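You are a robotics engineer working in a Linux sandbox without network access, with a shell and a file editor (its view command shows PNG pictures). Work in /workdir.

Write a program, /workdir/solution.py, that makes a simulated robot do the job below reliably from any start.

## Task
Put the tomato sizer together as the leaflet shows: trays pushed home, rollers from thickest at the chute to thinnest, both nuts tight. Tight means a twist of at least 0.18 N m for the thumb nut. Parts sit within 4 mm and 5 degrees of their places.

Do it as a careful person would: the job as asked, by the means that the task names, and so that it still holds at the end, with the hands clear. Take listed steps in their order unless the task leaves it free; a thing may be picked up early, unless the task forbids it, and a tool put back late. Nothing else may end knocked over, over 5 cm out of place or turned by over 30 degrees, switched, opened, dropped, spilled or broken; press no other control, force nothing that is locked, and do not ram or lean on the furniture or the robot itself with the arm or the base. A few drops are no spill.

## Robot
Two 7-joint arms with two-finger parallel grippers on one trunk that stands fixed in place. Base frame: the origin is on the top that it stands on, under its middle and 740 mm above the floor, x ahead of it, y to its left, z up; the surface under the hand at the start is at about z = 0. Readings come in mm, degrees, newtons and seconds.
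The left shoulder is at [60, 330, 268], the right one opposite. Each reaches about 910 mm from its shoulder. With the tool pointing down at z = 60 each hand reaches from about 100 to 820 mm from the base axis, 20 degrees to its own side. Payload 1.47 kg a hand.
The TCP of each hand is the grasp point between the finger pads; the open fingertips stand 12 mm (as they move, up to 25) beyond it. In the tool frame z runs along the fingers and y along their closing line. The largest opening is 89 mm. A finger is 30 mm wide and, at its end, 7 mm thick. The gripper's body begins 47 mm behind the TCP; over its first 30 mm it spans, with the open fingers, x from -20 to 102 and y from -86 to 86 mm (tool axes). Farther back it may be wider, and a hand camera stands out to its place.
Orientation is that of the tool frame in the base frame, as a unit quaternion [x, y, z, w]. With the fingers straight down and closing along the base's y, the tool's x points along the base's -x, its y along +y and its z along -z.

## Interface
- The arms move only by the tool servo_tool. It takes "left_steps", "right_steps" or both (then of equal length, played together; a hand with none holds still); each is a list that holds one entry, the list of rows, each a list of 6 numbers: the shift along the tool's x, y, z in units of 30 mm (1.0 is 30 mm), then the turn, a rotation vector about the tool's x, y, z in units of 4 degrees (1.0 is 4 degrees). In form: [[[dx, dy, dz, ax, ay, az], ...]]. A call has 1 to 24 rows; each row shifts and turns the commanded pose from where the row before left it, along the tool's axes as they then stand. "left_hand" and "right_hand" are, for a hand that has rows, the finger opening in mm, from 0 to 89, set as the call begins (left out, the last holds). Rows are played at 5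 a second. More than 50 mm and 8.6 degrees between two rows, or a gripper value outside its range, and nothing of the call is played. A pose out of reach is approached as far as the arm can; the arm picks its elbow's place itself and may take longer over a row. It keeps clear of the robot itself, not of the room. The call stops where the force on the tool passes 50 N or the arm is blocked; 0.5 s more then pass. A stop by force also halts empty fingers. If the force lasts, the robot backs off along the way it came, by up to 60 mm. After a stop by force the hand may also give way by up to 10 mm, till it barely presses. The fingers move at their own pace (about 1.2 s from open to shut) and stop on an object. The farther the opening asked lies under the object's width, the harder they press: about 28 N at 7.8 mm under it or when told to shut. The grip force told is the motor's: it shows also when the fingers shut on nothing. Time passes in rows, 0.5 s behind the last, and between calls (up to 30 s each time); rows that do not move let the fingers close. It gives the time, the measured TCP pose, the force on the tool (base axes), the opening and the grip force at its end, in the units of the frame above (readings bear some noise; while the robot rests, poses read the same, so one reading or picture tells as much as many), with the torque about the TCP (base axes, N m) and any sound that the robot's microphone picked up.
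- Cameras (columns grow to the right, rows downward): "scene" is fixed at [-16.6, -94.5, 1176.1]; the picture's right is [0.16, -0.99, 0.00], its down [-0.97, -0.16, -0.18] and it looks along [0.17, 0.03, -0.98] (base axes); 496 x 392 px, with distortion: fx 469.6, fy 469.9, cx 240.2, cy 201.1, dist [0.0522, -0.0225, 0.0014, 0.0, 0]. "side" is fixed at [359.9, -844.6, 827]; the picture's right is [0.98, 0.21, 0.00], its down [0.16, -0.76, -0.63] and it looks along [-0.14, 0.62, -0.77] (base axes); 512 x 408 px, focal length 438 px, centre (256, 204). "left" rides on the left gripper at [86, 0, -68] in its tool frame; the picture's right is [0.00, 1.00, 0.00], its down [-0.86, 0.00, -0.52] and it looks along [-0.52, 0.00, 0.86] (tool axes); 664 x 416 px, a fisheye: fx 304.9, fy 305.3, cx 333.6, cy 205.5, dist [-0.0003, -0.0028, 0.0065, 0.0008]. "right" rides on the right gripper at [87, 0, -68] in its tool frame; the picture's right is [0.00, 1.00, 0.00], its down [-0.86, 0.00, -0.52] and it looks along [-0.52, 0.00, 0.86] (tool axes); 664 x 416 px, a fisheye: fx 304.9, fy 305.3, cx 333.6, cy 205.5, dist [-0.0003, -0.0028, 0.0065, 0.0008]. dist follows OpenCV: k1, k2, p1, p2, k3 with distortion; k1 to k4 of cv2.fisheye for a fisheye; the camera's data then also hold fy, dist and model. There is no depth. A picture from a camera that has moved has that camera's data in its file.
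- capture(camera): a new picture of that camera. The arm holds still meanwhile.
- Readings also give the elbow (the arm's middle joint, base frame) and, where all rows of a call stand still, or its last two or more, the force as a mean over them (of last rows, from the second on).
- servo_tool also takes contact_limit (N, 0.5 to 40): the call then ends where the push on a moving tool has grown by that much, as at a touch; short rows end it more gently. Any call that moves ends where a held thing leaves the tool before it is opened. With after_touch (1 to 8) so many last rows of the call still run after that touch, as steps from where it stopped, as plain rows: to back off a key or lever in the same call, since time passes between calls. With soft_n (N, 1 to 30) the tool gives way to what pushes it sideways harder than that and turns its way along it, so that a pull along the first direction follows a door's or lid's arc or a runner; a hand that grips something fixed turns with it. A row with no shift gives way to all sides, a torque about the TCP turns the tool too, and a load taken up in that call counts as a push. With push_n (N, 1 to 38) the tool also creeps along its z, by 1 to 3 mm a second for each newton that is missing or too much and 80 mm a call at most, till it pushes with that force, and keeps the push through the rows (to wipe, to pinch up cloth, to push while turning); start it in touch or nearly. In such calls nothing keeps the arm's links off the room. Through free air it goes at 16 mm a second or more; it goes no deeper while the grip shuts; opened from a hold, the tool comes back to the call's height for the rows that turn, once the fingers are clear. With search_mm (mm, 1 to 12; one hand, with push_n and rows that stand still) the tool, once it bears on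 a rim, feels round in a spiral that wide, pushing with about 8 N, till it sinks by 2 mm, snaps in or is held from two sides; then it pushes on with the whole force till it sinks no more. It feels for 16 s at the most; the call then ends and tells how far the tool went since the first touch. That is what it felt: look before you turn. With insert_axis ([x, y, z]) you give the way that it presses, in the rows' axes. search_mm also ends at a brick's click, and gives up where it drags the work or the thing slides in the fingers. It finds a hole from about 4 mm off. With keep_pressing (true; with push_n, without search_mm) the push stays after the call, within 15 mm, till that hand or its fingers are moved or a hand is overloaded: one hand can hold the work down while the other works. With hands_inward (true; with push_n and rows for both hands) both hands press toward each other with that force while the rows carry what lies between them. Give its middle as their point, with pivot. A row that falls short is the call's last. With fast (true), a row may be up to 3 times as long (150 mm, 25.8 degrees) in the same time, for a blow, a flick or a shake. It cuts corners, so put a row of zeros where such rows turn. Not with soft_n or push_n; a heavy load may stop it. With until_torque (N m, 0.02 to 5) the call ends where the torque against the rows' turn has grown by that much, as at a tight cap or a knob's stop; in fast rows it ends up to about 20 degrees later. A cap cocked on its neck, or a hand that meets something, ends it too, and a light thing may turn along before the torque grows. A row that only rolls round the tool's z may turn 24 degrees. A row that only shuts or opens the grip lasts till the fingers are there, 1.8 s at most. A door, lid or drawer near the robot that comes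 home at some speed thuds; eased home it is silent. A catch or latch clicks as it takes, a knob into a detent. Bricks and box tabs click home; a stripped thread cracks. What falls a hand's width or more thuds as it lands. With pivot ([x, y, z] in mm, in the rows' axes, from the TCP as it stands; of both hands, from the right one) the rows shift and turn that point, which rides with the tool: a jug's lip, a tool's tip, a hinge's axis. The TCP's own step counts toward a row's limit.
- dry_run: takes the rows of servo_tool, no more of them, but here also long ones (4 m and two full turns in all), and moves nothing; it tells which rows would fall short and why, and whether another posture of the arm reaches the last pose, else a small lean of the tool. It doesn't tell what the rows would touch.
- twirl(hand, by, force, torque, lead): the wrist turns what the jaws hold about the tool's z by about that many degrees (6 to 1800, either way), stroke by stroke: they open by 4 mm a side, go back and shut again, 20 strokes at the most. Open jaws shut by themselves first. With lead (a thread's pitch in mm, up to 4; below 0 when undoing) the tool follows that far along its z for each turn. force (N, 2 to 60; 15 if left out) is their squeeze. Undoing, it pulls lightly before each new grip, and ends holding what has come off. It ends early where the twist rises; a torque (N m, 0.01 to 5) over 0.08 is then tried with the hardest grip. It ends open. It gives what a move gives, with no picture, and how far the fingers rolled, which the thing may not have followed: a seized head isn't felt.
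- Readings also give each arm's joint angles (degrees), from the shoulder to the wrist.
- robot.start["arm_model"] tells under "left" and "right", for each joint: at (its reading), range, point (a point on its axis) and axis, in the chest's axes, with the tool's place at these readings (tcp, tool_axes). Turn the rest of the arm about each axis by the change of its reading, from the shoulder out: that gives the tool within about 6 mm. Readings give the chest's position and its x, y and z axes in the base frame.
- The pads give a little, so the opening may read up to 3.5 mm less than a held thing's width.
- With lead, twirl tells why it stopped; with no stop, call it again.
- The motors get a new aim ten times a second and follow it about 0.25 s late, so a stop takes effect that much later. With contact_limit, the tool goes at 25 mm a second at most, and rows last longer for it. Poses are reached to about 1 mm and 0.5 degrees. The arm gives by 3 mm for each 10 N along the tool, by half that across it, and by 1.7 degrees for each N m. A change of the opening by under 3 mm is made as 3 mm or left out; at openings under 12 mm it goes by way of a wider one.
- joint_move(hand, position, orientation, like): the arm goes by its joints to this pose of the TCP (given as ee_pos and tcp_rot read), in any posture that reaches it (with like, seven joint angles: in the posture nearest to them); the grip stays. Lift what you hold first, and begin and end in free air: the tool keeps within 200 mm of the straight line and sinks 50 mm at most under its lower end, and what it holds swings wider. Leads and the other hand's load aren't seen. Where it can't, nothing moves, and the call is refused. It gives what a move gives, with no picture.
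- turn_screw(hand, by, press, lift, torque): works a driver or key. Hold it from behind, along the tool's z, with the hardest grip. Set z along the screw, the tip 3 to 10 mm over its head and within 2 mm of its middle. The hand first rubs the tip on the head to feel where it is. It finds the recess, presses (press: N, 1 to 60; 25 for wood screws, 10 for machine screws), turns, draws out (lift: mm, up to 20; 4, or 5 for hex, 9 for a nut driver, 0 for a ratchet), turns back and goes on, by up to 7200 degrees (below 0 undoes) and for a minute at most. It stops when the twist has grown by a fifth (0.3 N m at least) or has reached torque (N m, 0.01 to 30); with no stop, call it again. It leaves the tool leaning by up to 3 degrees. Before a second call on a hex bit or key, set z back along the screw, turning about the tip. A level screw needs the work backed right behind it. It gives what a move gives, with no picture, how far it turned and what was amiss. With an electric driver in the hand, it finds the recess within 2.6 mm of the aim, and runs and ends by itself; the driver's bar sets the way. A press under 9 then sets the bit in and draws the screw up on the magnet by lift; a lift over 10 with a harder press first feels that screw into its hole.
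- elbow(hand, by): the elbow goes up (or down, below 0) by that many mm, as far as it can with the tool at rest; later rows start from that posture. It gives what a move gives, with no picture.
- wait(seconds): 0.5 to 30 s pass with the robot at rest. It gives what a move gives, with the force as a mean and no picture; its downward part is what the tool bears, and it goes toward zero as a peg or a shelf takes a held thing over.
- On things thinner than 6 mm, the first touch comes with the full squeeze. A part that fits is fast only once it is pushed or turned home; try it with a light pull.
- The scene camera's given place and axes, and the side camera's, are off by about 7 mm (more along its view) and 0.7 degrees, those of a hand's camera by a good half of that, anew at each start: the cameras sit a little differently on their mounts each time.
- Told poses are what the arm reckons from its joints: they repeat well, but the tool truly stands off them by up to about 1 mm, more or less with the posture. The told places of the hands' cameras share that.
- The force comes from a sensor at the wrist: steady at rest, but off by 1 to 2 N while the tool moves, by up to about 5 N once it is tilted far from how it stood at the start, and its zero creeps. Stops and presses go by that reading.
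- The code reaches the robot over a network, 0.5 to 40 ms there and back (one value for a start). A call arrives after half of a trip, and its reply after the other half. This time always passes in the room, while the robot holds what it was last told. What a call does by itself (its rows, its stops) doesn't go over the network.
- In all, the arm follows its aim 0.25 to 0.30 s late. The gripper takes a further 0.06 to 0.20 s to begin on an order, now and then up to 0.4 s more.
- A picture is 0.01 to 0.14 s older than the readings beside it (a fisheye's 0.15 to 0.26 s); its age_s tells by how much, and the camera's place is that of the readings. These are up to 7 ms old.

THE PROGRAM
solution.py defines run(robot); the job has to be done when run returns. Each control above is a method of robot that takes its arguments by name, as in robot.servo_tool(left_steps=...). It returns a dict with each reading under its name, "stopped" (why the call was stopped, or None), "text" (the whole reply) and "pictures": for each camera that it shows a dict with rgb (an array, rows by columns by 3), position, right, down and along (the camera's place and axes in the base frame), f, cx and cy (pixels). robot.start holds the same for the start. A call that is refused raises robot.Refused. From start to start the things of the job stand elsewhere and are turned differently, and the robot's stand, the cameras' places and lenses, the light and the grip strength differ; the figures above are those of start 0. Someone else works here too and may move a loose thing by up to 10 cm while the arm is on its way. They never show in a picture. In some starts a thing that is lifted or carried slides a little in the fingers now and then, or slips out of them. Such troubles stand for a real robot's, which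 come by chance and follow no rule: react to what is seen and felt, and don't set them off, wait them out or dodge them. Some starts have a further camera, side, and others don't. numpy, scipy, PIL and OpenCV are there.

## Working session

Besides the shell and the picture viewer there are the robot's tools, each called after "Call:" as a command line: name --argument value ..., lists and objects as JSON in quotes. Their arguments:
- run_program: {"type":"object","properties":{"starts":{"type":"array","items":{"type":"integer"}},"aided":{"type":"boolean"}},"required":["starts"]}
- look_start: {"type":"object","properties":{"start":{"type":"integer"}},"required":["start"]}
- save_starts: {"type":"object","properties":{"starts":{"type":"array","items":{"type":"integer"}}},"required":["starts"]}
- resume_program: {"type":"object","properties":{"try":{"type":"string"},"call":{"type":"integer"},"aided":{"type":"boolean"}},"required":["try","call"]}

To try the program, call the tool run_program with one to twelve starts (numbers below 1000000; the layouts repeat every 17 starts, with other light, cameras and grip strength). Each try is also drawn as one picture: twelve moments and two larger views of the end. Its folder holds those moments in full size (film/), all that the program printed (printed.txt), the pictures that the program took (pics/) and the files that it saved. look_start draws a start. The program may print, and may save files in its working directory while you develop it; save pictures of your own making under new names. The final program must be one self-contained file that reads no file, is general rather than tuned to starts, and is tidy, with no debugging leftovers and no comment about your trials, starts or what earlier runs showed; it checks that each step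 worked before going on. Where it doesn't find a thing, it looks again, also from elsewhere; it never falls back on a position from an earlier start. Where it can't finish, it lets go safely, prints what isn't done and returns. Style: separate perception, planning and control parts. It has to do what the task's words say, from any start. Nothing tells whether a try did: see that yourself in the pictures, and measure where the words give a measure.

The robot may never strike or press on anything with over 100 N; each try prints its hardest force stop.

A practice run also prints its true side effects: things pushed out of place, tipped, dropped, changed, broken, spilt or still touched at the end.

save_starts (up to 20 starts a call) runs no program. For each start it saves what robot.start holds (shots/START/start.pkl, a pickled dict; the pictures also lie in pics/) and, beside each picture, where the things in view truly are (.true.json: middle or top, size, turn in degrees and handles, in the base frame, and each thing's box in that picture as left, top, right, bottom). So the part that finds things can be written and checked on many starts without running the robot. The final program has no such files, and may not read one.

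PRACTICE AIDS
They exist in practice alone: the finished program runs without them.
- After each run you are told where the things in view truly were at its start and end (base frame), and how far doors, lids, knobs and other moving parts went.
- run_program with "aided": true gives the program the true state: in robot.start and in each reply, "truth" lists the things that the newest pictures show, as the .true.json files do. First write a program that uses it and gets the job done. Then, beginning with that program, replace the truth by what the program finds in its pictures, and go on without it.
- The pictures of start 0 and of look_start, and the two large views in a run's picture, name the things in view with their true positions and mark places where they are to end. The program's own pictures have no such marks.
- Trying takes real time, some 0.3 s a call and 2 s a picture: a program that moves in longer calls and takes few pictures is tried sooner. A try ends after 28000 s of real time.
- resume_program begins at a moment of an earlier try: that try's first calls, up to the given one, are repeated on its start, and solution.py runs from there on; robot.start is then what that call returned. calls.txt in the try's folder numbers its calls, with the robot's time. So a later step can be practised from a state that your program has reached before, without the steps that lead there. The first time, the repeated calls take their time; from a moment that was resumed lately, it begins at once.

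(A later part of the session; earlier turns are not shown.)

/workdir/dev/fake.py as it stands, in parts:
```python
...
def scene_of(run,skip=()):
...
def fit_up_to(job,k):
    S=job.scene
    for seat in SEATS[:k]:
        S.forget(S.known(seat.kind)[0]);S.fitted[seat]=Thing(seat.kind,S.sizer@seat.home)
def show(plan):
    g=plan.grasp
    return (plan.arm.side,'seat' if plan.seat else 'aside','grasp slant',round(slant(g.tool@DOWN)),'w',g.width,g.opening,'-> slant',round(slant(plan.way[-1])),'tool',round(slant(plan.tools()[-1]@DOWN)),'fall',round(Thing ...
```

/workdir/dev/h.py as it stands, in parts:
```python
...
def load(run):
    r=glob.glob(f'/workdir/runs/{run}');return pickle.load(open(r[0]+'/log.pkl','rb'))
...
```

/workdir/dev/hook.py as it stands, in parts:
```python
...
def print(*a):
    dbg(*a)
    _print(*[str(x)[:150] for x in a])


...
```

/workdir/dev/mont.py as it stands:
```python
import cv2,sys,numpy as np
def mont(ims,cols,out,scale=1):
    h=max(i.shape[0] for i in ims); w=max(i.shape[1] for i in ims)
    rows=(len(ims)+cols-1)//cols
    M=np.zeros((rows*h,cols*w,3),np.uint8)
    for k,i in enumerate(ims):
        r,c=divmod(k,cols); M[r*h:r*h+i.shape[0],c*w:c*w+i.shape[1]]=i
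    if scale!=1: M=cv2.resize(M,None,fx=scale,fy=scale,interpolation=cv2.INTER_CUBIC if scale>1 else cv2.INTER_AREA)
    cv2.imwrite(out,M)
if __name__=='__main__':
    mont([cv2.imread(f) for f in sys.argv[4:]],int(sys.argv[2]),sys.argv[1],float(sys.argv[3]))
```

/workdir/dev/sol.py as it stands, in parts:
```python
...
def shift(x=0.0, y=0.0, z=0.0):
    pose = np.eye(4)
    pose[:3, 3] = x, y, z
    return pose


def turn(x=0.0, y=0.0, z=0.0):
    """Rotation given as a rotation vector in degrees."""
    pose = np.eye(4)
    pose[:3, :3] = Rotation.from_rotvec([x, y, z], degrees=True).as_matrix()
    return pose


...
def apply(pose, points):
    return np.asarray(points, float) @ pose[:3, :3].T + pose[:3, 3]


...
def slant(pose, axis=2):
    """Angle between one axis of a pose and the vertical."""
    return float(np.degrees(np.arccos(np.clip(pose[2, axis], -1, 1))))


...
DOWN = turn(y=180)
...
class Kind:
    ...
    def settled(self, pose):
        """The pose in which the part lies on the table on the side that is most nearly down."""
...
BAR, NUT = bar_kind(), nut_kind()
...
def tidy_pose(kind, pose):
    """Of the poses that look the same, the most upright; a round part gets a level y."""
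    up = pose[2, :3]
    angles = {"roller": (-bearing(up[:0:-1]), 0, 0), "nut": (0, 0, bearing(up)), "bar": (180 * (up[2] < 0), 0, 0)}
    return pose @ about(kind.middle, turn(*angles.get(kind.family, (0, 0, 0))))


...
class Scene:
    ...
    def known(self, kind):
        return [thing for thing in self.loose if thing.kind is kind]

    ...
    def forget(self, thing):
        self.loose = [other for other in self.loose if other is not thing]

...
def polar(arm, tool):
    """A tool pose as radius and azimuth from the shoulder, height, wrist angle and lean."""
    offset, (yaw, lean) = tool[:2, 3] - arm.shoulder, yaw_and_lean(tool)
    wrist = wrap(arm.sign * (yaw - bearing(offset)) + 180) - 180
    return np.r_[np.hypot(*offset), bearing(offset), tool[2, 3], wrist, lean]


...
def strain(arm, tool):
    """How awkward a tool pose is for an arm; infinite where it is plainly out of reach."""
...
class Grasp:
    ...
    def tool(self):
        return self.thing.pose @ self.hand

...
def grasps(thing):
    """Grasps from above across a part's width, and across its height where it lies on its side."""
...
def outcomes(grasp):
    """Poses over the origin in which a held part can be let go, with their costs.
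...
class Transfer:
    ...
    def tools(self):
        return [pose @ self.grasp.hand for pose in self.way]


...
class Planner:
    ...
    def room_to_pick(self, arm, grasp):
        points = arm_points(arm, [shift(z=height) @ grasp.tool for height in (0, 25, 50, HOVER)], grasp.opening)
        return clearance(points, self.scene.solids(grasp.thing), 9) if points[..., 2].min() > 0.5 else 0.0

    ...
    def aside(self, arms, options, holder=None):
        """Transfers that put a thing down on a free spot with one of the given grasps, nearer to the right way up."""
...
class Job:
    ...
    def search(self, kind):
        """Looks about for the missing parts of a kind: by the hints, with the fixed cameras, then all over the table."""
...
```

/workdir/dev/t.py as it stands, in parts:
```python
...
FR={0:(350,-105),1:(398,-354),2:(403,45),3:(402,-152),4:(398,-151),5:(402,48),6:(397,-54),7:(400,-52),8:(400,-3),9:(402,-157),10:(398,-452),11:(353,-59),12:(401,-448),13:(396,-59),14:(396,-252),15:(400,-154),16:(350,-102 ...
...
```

View /workdir/runs/016_start11/film.png

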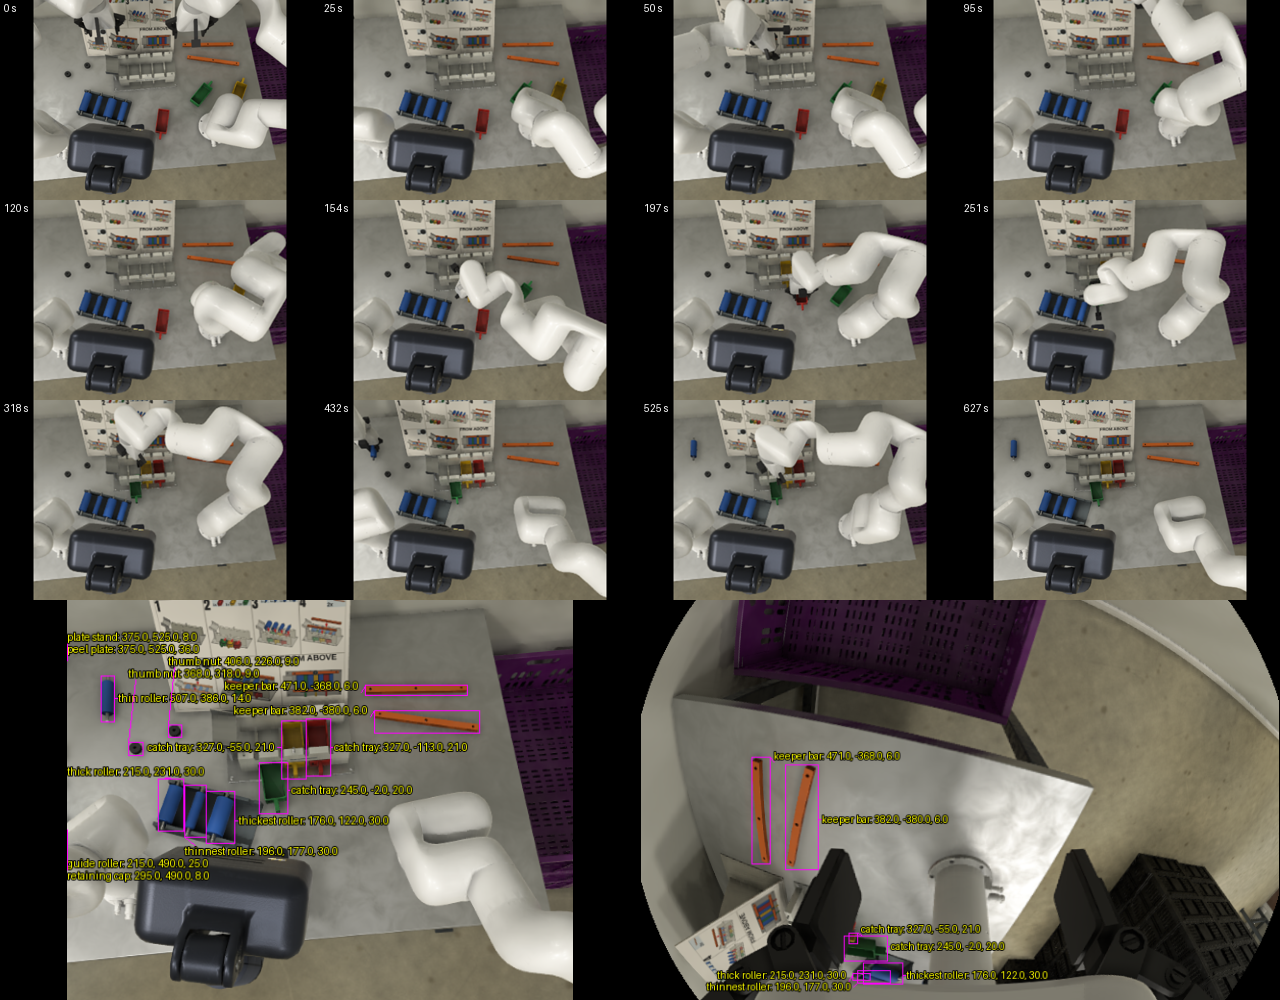

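```bash
cd /workdir/dev && python h.py calls 016_start11 140 153 | cut -c1-330; python h.py calls 016_start3 341 364 | cut -c1-420; grep -n -B8 -A25 "come down" ../runs/016_start2/dbg.txt | cut -c1-200
```

```text
140 servo_tool 1 {} 253.2 [224.0, -1.3, 53.5] [-0.7, 0.0, -0.4] 50.0 [ 43  -1  24 154 -44  25 -75] []
141 servo_tool 9 {'contact_limit': 3.0} 255.7 [224.7, -1.4, 40.5] [-0.9, 0.1, 0.6] 50.0 [ 43   2  24 153 -51  24 -70] ["stopped in row 9 (right hand): the force on the tool changed by as much as was asked; the commanded pose now lies on the row's line, as far along as the tool got"]
142 servo_tool 1 {} 256.4 [222.5, -1.7, 41.1] [-0.9, 0.1, 0.9] 50.0 [ 43   2  24 153 -48  24 -72] []
143 servo_tool 7 {'contact_limit': 9} 258.4 [249.2, -0.4, 41.0] [-2.1, 1.0, 2.8] 50.0 [ 41   4  22 151 -51  23 -74] []
144 servo_tool 5 {'contact_limit': 9} 260.0 [265.9, 2.3, 40.9] [-1.6, 0.0, 3.0] 50.0 [ 40   5  21 149 -50  25 -73] []
145 servo_tool 1 {'right_hand': 60.0} 261.1 [265.9, 2.1, 40.0] [-0.7, 0.0, 0.1] 60.0 [ 40   6  21 149 -50  24 -74] []
146 servo_tool 5 {} 262.7 [265.8, 2.8, 109.9] [-0.7, -0.1, 0.0] 60.0 [ 42  -8  23 150 -27  32 -94] []
147 dry_run 24 {} ['every row is in reach']
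148 servo_tool 24 {'right_hand': 26.0} 268.5 [206.3, 3.6, 133.8] [-0.4, -0.1, 0.1] 26.0 [ 34 -18  34 151  10  40  28] []
149 servo_tool 7 {'right_hand': 26.0} 270.5 [193.1, 2.1, 84.4] [-0.5, -0.2, 0.2] 26.0 [ 19 -14  56 154  -1  31  75] []
150 servo_tool 10 {'contact_limit': 6} 272.9 [193.2, 3.3, 51.3] [-1.0, -0.1, 2.2] 26.0 [  6  -4  66 154 -20  25  90] ["stopped in row 9 (right hand): the force on the tool changed by as much as was asked; the commanded pose now lies on the row's line, as far along as the tool got"]
151 servo_tool 1 {'right_hand': 36.0} 274.0 [193.1, 1.4, 50.9] [-0.3, -2.0, -0.6] 35.6 [  7  -4  66 154 -19  25  89] []
152 servo_tool 6 {} 275.8 [192.9, 2.2, 170.4] [-0.7, 0.0, 0.2] 36.0 [ 28 -28  45 148  11  49  64] []
341 servo_tool 1 {} 580.0 [451.8, -155.3, 136.9] [-0.2, 0.4, 0.1] 27.7 [41 35 14 84 -9 62 96] []
342 servo_tool 10 {'contact_limit': 3.0} 581.9 [451.7, -155.6, 126.7] [-0.1, -0.4, 0.7] 27.7 [41 36 14 85 -9 60 96] ["stopped in row 7 (left hand): the force on the tool changed by as much as was asked; the commanded pose now lies on the row's line, as far along as the tool got"]
343 servo_tool 8 {'push_n': 5} 584.1 [451.5, -155.8, 126.5] [-0.6, 0.0, 4.7] 27.7 [ 24  41  37  84 -26  64 -34] []
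344 servo_tool 6 {'contact_limit': 4} 585.6 [451.5, -155.8, 126.6] [0.6, -0.9, 0.9] 27.7 [ 24  41  37  84 -26  64 -34] ["stopped in row 5 (left hand): the force on the tool changed by as much as was asked; the commanded pose now lies on the row's line, as far along as the tool got"]
345 servo_tool 2 {'push_n': 3} 586.6 [451.6, -155.8, 126.6] [0.8, -2.7, 2.0] 27.7 [ 24  41  37  84 -26  64 -34] []
346 twirl 0 {'hand': 'left', 'by': 1440, 'lead': 1.0, 'torque': 0.3} 649.5 [451.3, -156.4, 126.1] [-0.1, 0.0, 0.3] 41.4 [  18   46   47   82  -35   68 -160] ['fingers rolled: 1030.0', 'strokes: 7']
347 twirl 0 {'hand': 'left', 'by': 1440, 'lead': 1.0, 'torque': 0.3} 711.5 [451.5, -156.1, 124.8] [0.3, 0.1, 0.0] 41.0 [  19   45   46   83  -34   66 -161] ['fingers rolled: 900.0', 'strokes: 6']
348 twirl 0 {'hand': 'left', 'by': 1440, 'lead': 1.0, 'torque': 0.3} 735.5 [451.2, -156.1, 125.1] [0.3, -0.2, -0.3] 41.0 [ 34  38  23  84 -16  62 -41] ['fingers rolled: 85.0', 'strokes: 3', 'stopped: the twist at the wrist rose to the torque asked for']
349 twirl 0 {'hand': 'left', 'by': -1440, 'lead': -1.0, 'torque': 0.8999999999999999} 804.4 [451.8, -156.3, 127.1] [0.3, -0.3, 0.1] 41.0 [ 62  36 -14  84   9  61 165] ['fingers rolled: -940.0', 'strokes: 6']
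350 twirl 0 {'hand': 'left', 'by': -1440, 'lead': -1.0, 'torque': 0.8999999999999999} 878.7 [452.0, -155.6, 128.8] [0.4, -0.3, -0.3] 41.0 [ 61  36 -13  84  10  61 164] ['fingers rolled: -900.0', 'strokes: 6']
351 twirl 0 {'hand': 'left', 'by': -1440, 'lead': -1.0, 'torque': 0.8999999999999999} 909.6 [452.3, -155.8, 134.7] [0.1, -0.4, -0.4] 27.4 [ 60  35 -13  84  10  62 164] ['fingers rolled: -360.0', 'strokes: 3', 'stopped: it has come off its thread and is still held']
352 servo_tool 3 {} 910.7 [452.3, -155.7, 173.8] [0.2, -0.4, -0.3] 27.4 [ 60  33 -13  80   9  67 165] []
353 dry_run 24 {} ['every row is in reach']
354 servo_tool 23 {} 916.3 [200.9, -75.9, 70.2] [0.2, -0.3, 0.0] 27.0 [ 64   8   7 137  -2  36  72] []
355 servo_tool 20 {'contact_limit': 3.0} 920.9 [200.8, -75.4, 30.7] [-0.1, -0.2, -0.1] 27.0 [ 64  14   6 137  -3  29  73] []
356 servo_tool 1 {'left_hand': 37.0} 922.0 [200.8, -75.4, 30.7] [0.1, -0.2, 0.0] 37.2 [ 64  14   6 137  -3  29  73] []
357 servo_tool 5 {} 923.5 [200.6, -75.3, 100.6] [0.0, -0.2, -0.3] 37.2 [ 63   4   8 136  -1  41  72] []
358 servo_tool 1 {'left_hand': 47.2} 924.4 [200.5, -75.4, 100.6] [0.1, -0.3, -0.1] 47.1 [ 63   4   8 136  -1  41  72] []
359 servo_tool 4 {} 925.8 [200.7, -74.9, 170.0] [-0.1, -0.4, 0.1] 47.1 [ 63  -4   8 131   1  52  70] []
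360 servo_tool 1 {'left_hand': 89.0} 927.3 [200.7, -74.9, 169.8] [-0.1, -0.3, -0.1] 88.9 [ 63  -4   8 131   1  53  70] []
361 servo_tool 24 {'left_hand': 89.0} 935.1 [422.0, 411.8, 318.9] [0.2, 0.1, 0.0] 88.9 [ 32 -27 -35 122 -15  80  45] []
362 servo_tool 16 {'left_hand': 89.0} 938.8 [143.9, 647.0, 319.0] [0.0, 0.0, 0.1] 88.9 [ -2 -53 -46 127 -35  95  37] []
363 dry_run 23 {} ['every row is in reach']
10-  push -0.5 [-8.6 -2.   3.6] None #88
11-  confirm green tray [ 0.2 -0.7  0.7  0.   0.2 -0. ] 0.92 0.68 #92
12-  try right yellow tray [206. -10.  37. -32.   0.  10.] [426.  62.  53. -62.  -0.  10.] 68.0 True True #93
13-PLAN yellow tray right 170.5 #95
14-  refit yellow tray [-1.9 -1.5  0.   0.   0.  -0.1] 1.0 1.0 #97
15-  hold [-0.2 -0.  -0.6 -0.   0.   0.1] 0.95 0.5 #102
16-  hold [-0.5  0.1  3.4  0.   4.3 -0.2] 0.97 0.86 #108
17-  tray height 6.3 #111
18:Trying again: the tray didn't come down on the plate. #111
19-  try right yellow tray [ 502.   -1.   38. -269.    0.   -0.] [425.  62.  53. -62.   0.  -0.] 68.0 True True #122
20-PLAN yellow tray right 215.2 #123
21-  refit yellow tray [-0.1 -0.3 -0.  -0.   0.   0. ] 0.94 1.0 #125
22-  hold [-0.2 -0.   0.1  0.  -0.  -0.1] 0.85 0.92 #130
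23-  hold [-0.1  0.   0.6 -0.  -0.5 -0. ] 0.94 0.6 #137
24-  tray height -0.3 #140
25-  push -0.5 [-9.1 -1.9  3.8] None #151
26-  confirm yellow tray [ 0.3 -0.   1.6 -0.   0.2  0.1] 0.96 0.68 #155
27-  try right red tray [ 284.   56.   38. -245.   -0.   -0.] [ 374.   58.   53. -238.   -0.   -0.] 68.0 True True #156
28-PLAN red tray right 271.6 #157
29-  refit red tray [-1.4  0.3  0.   0.   0.  -0.6] 0.87 1.0 #159
30-  hold [-0.1 -0.1 -0.1  0.   0.   0.1] 0.98 0.89 #164
31-  hold [ 0.1 -0.   0.2  0.  -0.   0. ] 1.0 0.68 #169
32-  tray height -0.4 #172
33-  push -0.6 [-9.9 -0.9  3.8] None #182
34-  confirm red tray [ 0.5  0.1  1.3 -0.  -0.1 -0. ] 0.96 0.68 #186
35-  try left thickest roller [ 185.  -29.   49. -194.    0.  -14.] [ 401.  -30.  123. -210.    0.  -14.] 58.0 True True #189
36-PLAN thickest roller left 325.0 #191
37-  refit thickest roller [-0.7  0.5  0.   0.   0.   0.1] 0.97 1.0 #193
38-  hold [-1.  -0.1 -0.8  0.   0.8  0. ] 0.88 0.5 #200
39-  lay 0.4 [-0.9  0.8  1. ] #203
40-  confirm thickest roller [ 1.7 -0.2  0.3  0.   0.1 -0.1] 0.97 1.0 #208
41-  try left thick roller [ 193.    7.   44. -158.    0.  -14.] [ 432.  -37.  118. -217.    0.  -14.] 52.0 True True #209
42-PLAN thick roller left 352.1 #210
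43-  refit thick roller [-0.3  0.1  0.   0.   0.  -0.2] 1.0 1.0 #212
```

```bash
cd /workdir/dev && ls ../shots | tr '\n' ' '; ls ../shots/11 ../shots/11/pics; python - <<'E'
from t import *
import re
for s in range(17):
    fs=glob.glob(f'/workdir/shots/{s}/pics/*.true.json') or glob.glob(f'/workdir/shots/{s+17}/pics/*.true.json')
    T={}
    for f in fs:
        d=json.load(open(f))
        for t in (d if isinstance(d,list) else d.get('things',[])): T.setdefault(t['name'],t)
    if 'roller rack' not in T: print(s,'none',list(T)[:3]);continue
    r=T['roller rack'];c=r.get('centre') or r.get('middle');F=np.array(FR[s],float);F[0]=round(F[0]/50)*50;F[1]=round((F[1]+5)/50)*50-5
    R=shift(c[0]-F[0],c[1]-F[1])@turn(z=r['yaw']+90)
    corners=apply(R,[[x,y,0] for x in(-60,60) for y in(-110,110)])[:,:2]
    print(s,F,R[:2,3].round(),round(r['yaw']+90),corners.round().astype(int).tolist())
E
python - <<'E'
import sys;sys.path.insert(0,'/workdir/dev')
from h import *
import re
for run in sorted(glob.glob('/workdir/runs/01[3-6]_*')):
    L=load(run.split('/')[-1]);tot=0;out=[]
    for n,kw,r in L:
        if n=='twirl' and kw['by']>0:
            tot+=float(re.search(r'rolled: (\S+)',r['text'])[1])
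            if r['stopped']: out.append((kw['hand'][0],int(tot),r[kw['hand']+'_ee_pos'][2]));tot=0
    print(run[-11:],out)
E
```

```text
0 1 10 11 12 13 14 15 16 2 3 4 5 6 7 8 9 ../shots/11:
pics
start.pkl

../shots/11/pics:
000_left.json
000_left.png
000_left.true.json
000_right.json
000_right.png
000_right.true.json
000_scene.json
000_scene.png
000_scene.true.json
000_side.json
000_side.png
000_side.true.json
0 [ 350. -105.] [-51. 382.] -27 [[-154, 311], [-55, 507], [-47, 257], [52, 453]]
1 [ 400. -355.] [-189.  325.] 40 [[-164, 202], [-306, 371], [-72, 279], [-214, 448]]
2 [400.  45.] [-177.  225.] -15 [[-263, 134], [-206, 347], [-148, 103], [-91, 316]]
3 [ 400. -155.] [-157.  344.] -37 [[-271, 292], [-139, 468], [-175, 220], [-43, 396]]
4 [ 400. -155.] [-207.  280.] -16 [[-295, 191], [-234, 402], [-180, 158], [-119, 369]]
5 [400.  45.] [-131.  297.] 25 [[-139, 172], [-232, 371], [-30, 223], [-123, 422]]
6 [400. -55.] [-128.  291.] 16 [[-155, 169], [-216, 380], [-40, 202], [-101, 413]]
7 [400. -55.] [-158.  301.] 4 [[-210, 187], [-226, 407], [-90, 195], [-106, 415]]
8 [400.  -5.] [-66. 329.] 5 [[-116, 214], [-135, 433], [3, 225], [-16, 444]]
9 [ 400. -155.] [-192.  304.] -4 [[-260, 198], [-244, 418], [-140, 190], [-124, 410]]
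10 [ 400. -455.] [-196.  323.] 13 [[-230, 202], [-279, 417], [-113, 229], [-162, 444]]
11 [350. -55.] [-164.  203.] -19 [[-257, 119], [-185, 327], [-143, 79], [-71, 287]]
12 [ 400. -455.] [-157.  332.] 35 [[-143, 207], [-269, 388], [-45, 276], [-171, 457]]
13 [400. -55.] [-24. 363.] 13 [[-58, 242], [-107, 457], [59, 269], [10, 484]]
14 [ 400. -255.] [-214.  194.] -7 [[-287, 92], [-260, 310], [-168, 78], [-141, 296]]
15 [ 400. -155.] [-160.  321.] 30 [[-157, 196], [-267, 386], [-53, 256], [-163, 446]]
16 [ 350. -105.] [-103.  336.] -30 [[-210, 271], [-100, 461], [-106, 211], [4, 401]]
/013_start0 [('r', 2012, 121.5), ('r', 2014, 118.4)]
/014_start1 [('r', 2217, 118.3), ('r', 2033, 119.9)]
/014_start2 []
/014_start3 []
/014_start4 [('r', 2012, 118.4), ('r', 2034, 119.6)]
/014_start5 []
/014_start6 [('l', 2022, 119.0)]
015_start10 [('r', 2016, 122.0), ('r', 2013, 117.0)]
015_start11 []
015_start12 [('r', 2012, 120.7), ('r', 2015, 122.8)]
015_start13 [('l', 2019, 120.1), ('l', 2026, 123.0)]
015_start14 []
015_start15 [('r', 1993, 120.8), ('l', 2022, 119.9)]
015_start16 [('l', 2015, 121.4), ('l', 2018, 121.0)]
/015_start5 [('l', 2019, 119.2), ('l', 1997, 119.2)]
/015_start6 [('l', 2029, 117.7), ('l', 2019, 117.5)]
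/015_start7 [('l', 2017, 121.9)]
/015_start8 [('l', 2022, 119.9), ('l', 2042, 119.4)]
/015_start9 [('r', 2013, 119.6), ('l', 2034, 119.8)]
016_start11 []
016_start14 [('r', 2004, 122.3), ('r', 2010, 120.9)]
/016_start2 [('l', 1999, 116.4), ('l', 2003, 118.7)]
/016_start3 [('l', 2015, 125.1), ('r', 2004, 118.2), ('r', 2039, 121.4)]
/016_start7 [('l', 2021, 121.5), ('l', 2031, 120.6)]
```

```bash
cd /workdir/dev && cat > t14.py <<'E'
from fake import *
job=scene_of('015_start11');fit_up_to(job,9);S=job.scene;PL=job.planner
old=S.known(NUT)[0];S.forget(S.known(NUT)[1])
old.pose=tidy_pose(NUT,shift(310,345)@NUT.settled(turn(180)))
p=next(PL.aside(job.arms,list(grasps(old))));print(show(p),polar(p.arm,p.tools()[-1]))
old.pose=tidy_pose(NUT,NUT.settled(p.way[-1]));print(old.pose)
for g in grasps(old):
    for c,pose in outcomes(g):
        if c<8: print(round(slant(g.tool@DOWN)),g.width,g.opening,round(g.cost,1),round(c,1),[(round(strain(a,g.tool),1),round(PL.room_to_pick(a,g),1)) for a in job.arms],polar(job.arms[1],g.tool))
E
python t14.py; python - <<'E'
import sys;sys.path.insert(0,'/workdir/dev')
from h import *
L=load('016_start11');last=None
for i,(n,kw,r) in enumerate(L):
    for t in (r.get('truth') or []) if n!='note' else []:
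        if t['name']=='roller rack' and t!=last: print(i,t);last=t
E
```

```text
('left', 'aside', 'grasp slant', 28, 'w', np.float64(27.0), np.float64(45.0), '-> slant', 90, 'tool', 62, 'fall', np.float64(0.3), 'at', [424.0, 339.0], 'settles', 90) [ 353.49   -0.23   26.43 -225.25    0.     62.  ]
[[ -0.     0.71   0.71 423.76]
 [ -0.    -0.71   0.71 338.85]
 [  1.     0.     0.    14.45]
 [  0.     0.     0.     1.  ]]
28 27.0 45.0 2.0 1.5 [(inf, np.float64(-40.9)), (0.0, np.float64(-35.9))] [ 378.74    3.5    32.44 -221.52   -0.    -28.  ]
28 27.0 36.0 2.7 1.5 [(inf, np.float64(-40.9)), (0.0, np.float64(-35.9))] [ 378.74    3.5    32.44 -221.52   -0.    -28.  ]
57 27.0 45.0 4.3 1.4 [(inf, 0.0), (1.6, 0.0)] [382.83   5.03  28.19 -29.51 -23.3   52.44]
57 27.0 36.0 5.0 1.4 [(inf, 0.0), (1.6, 0.0)] [382.83   5.03  28.19 -29.51 -23.3   52.44]
55 27.0 45.0 2.0 0.0 [(inf, np.float64(-109.5)), (1.0, np.float64(-97.9))] [386.06   4.46  29.07 -40.56  -0.    55.  ]
55 27.0 36.0 2.7 0.0 [(inf, np.float64(-109.5)), (1.0, np.float64(-97.9))] [386.06   4.46  29.07 -40.56  -0.    55.  ]
57 27.0 45.0 4.3 1.4 [(inf, 0.0), (0.8, 0.0)] [389.33   3.9   28.19 -51.61  23.3   52.44]
57 27.0 36.0 5.0 1.4 [(inf, 0.0), (0.8, 0.0)] [389.33   3.9   28.19 -51.61  23.3   52.44]
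0 {'name': 'roller rack', 'centre': [186.0, 148.0, 17.0], 'size': [220.0, 120.0, 34.0], 'yaw': -109.0, 'tilt': 0, 'foot_top_z': [0.0, 34.0]}
239 {'name': 'roller rack', 'centre': [186.0, 149.0, 17.0], 'size': [220.0, 120.0, 34.0], 'yaw': -109.0, 'tilt': 0, 'foot_top_z': [0.0, 34.0]}
```

```bash
cd /workdir && grep -h review runs/016_start{7,14,2,3}/dbg.txt | cut -c1-120
```

```text
  review green tray [ 0.4 -0.6 -0.9  0.2 -0.2 -0. ] 0.82 1.0 #362
  review yellow tray [-0.   0.  -1.2  0.3 -0.3  0. ] 0.86 1.0 #362
  review red tray [-0.3 -0.3 -0.9  1.5  0.1 -0.7] 0.73 1.0 #362
  review thickest roller [ 1.5  0.5 -0.2 -0.1  0.7  0.1] 0.9 1.0 #362
  review thick roller [ 0.7  0.  -0.2 -0.   0.7  0.2] 0.93 1.0 #362
  review thin roller [ 0.1 -0.1 -0.3  0.   0.5  0.1] 0.92 1.0 #362
  review thinnest roller [ 0.7  0.7 -0.6  0.1  0.2 -0. ] 0.91 1.0 #362
  review back keeper bar [ 0.5 -0.5 -0.6 -0.  -0.1 -0.2] 0.95 1.0 #362
  review front keeper bar [-0.6  0.4  0.6 -0.6 -0.1  0. ] 0.98 1.0 #362
  review back thumb nut [ 0.3  0.1 -0.  -0.2  0.1  0. ] 0.98 1.0 #362
  review front thumb nut [ 0.1 -0.  -0.3 -0.2 -0.1  0. ] 0.7 1.0 #362
  review green tray [-0.3  1.8 -0.9 -0.1 -0.2  0.8] 0.73 1.0 #360
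  review yellow tray [-0.7 -1.  -1.2  0.1 -0.1 -0.5] 0.84 1.0 #360
  review red tray [-0.9  0.5 -1.   1.4  0.3 -0.5] 0.72 1.0 #360
  review thickest roller [-0.6  0.2 -0.3 -0.   0.1  0.5] 0.85 1.0 #360
  review thick roller [-0.9  0.5 -0.1 -0.1  0.4  0.2] 0.84 1.0 #360
  review thin roller [-0.4  0.4 -0.3  0.   0.5  0.1] 0.86 1.0 #360
  review thinnest roller [ 0.7  0.5 -0.4 -0.   0.3 -0.1] 0.89 1.0 #360
  review back keeper bar [ 1.   0.6 -0.2 -0.5  0.2  0. ] 0.98 1.0 #360
  review front keeper bar [ 1.1 -0.1  0.5 -0.3  0.6 -0.2] 0.96 1.0 #360
  review back thumb nut [-0.2 -0.3 -0.5 -0.1  0.4  0. ] 0.99 1.0 #360
  review front thumb nut [-0.2 -0.4 -0.4 -0.2 -0.2  0. ] 0.72 1.0 #360
  review green tray [-0.1 -1.7  0.6 -1.  -0.3  0.3] 0.72 1.0 #419
  review yellow tray [-0.3 -1.6  0.   0.2 -0.5 -1.2] 0.68 1.0 #419
  review red tray [-0.3 -0.2 -0.9  0.   0.3 -0.1] 0.87 1.0 #419
  review thickest roller [ 0.2 -0.2  0.3 -0.   0.6  0.2] 0.84 1.0 #419
  review thick roller [-1.5  0.5  0.8  0.   0.1 -0.1] 0.87 1.0 #419
  review thin roller [-1.1 -0.1  0.6 -0.   0.4 -0.2] 0.89 1.0 #419
  review thinnest roller [ 0.   0.2  0.8 -0.   0.4 -0. ] 0.84 1.0 #419
  review back keeper bar [-0.6 -0.6 -0.3  0.1  0.1 -0.1] 0.86 1.0 #419
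  review front keeper bar [-0.5 -0.2  1.3  0.  -0.1 -0.1] 0.96 1.0 #419
  review back thumb nut [-0.1 -0.1  0.5  0.   0.3  0. ] 1.0 1.0 #419
  review front thumb nut [-0.1 -0.1  0.2 -0.  -0.  -0. ] 0.73 1.0 #419
  review green tray [ 0.2  1.1 -0.9  0.2 -0.5  0.7] 0.71 1.0 #449
  review yellow tray [-0.6 -0.3 -1.7  0.2 -0.1 -0.4] 0.84 1.0 #449
  review red tray [-0.9  0.1 -1.2  1.6  0.2 -0.7] 0.81 1.0 #449
  review thickest roller [-1.1  0.3 -0.1 -0.2  0.1  0.2] 0.92 1.0 #449
  review thick roller [-0.9  0.2 -0.1  0.1  0.7  0.2] 0.93 1.0 #449
  review thin roller [-1.2 -0.3 -0.1  0.   0.4  0. ] 0.93 1.0 #449
  review thinnest roller [-0.1  0.2 -0.3  0.1 -0.1 -0.2] 0.81 1.0 #449
  review back keeper bar [-0.7 -0.2 -1.  -0.5  0.1  0.2] 0.93 1.0 #449
  review front keeper bar [-0.1 -0.6 -0.1 -0.8  0.1 -0. ] 0.97 1.0 #449
  review back thumb nut [-0.3 -0.1 -0.4 -0.2  0.2  0. ] 1.0 1.0 #449
  review front thumb nut [-0.4 -0.  -0.5 -0.2 -0.1 -0. ] 0.75 1.0 #449
```

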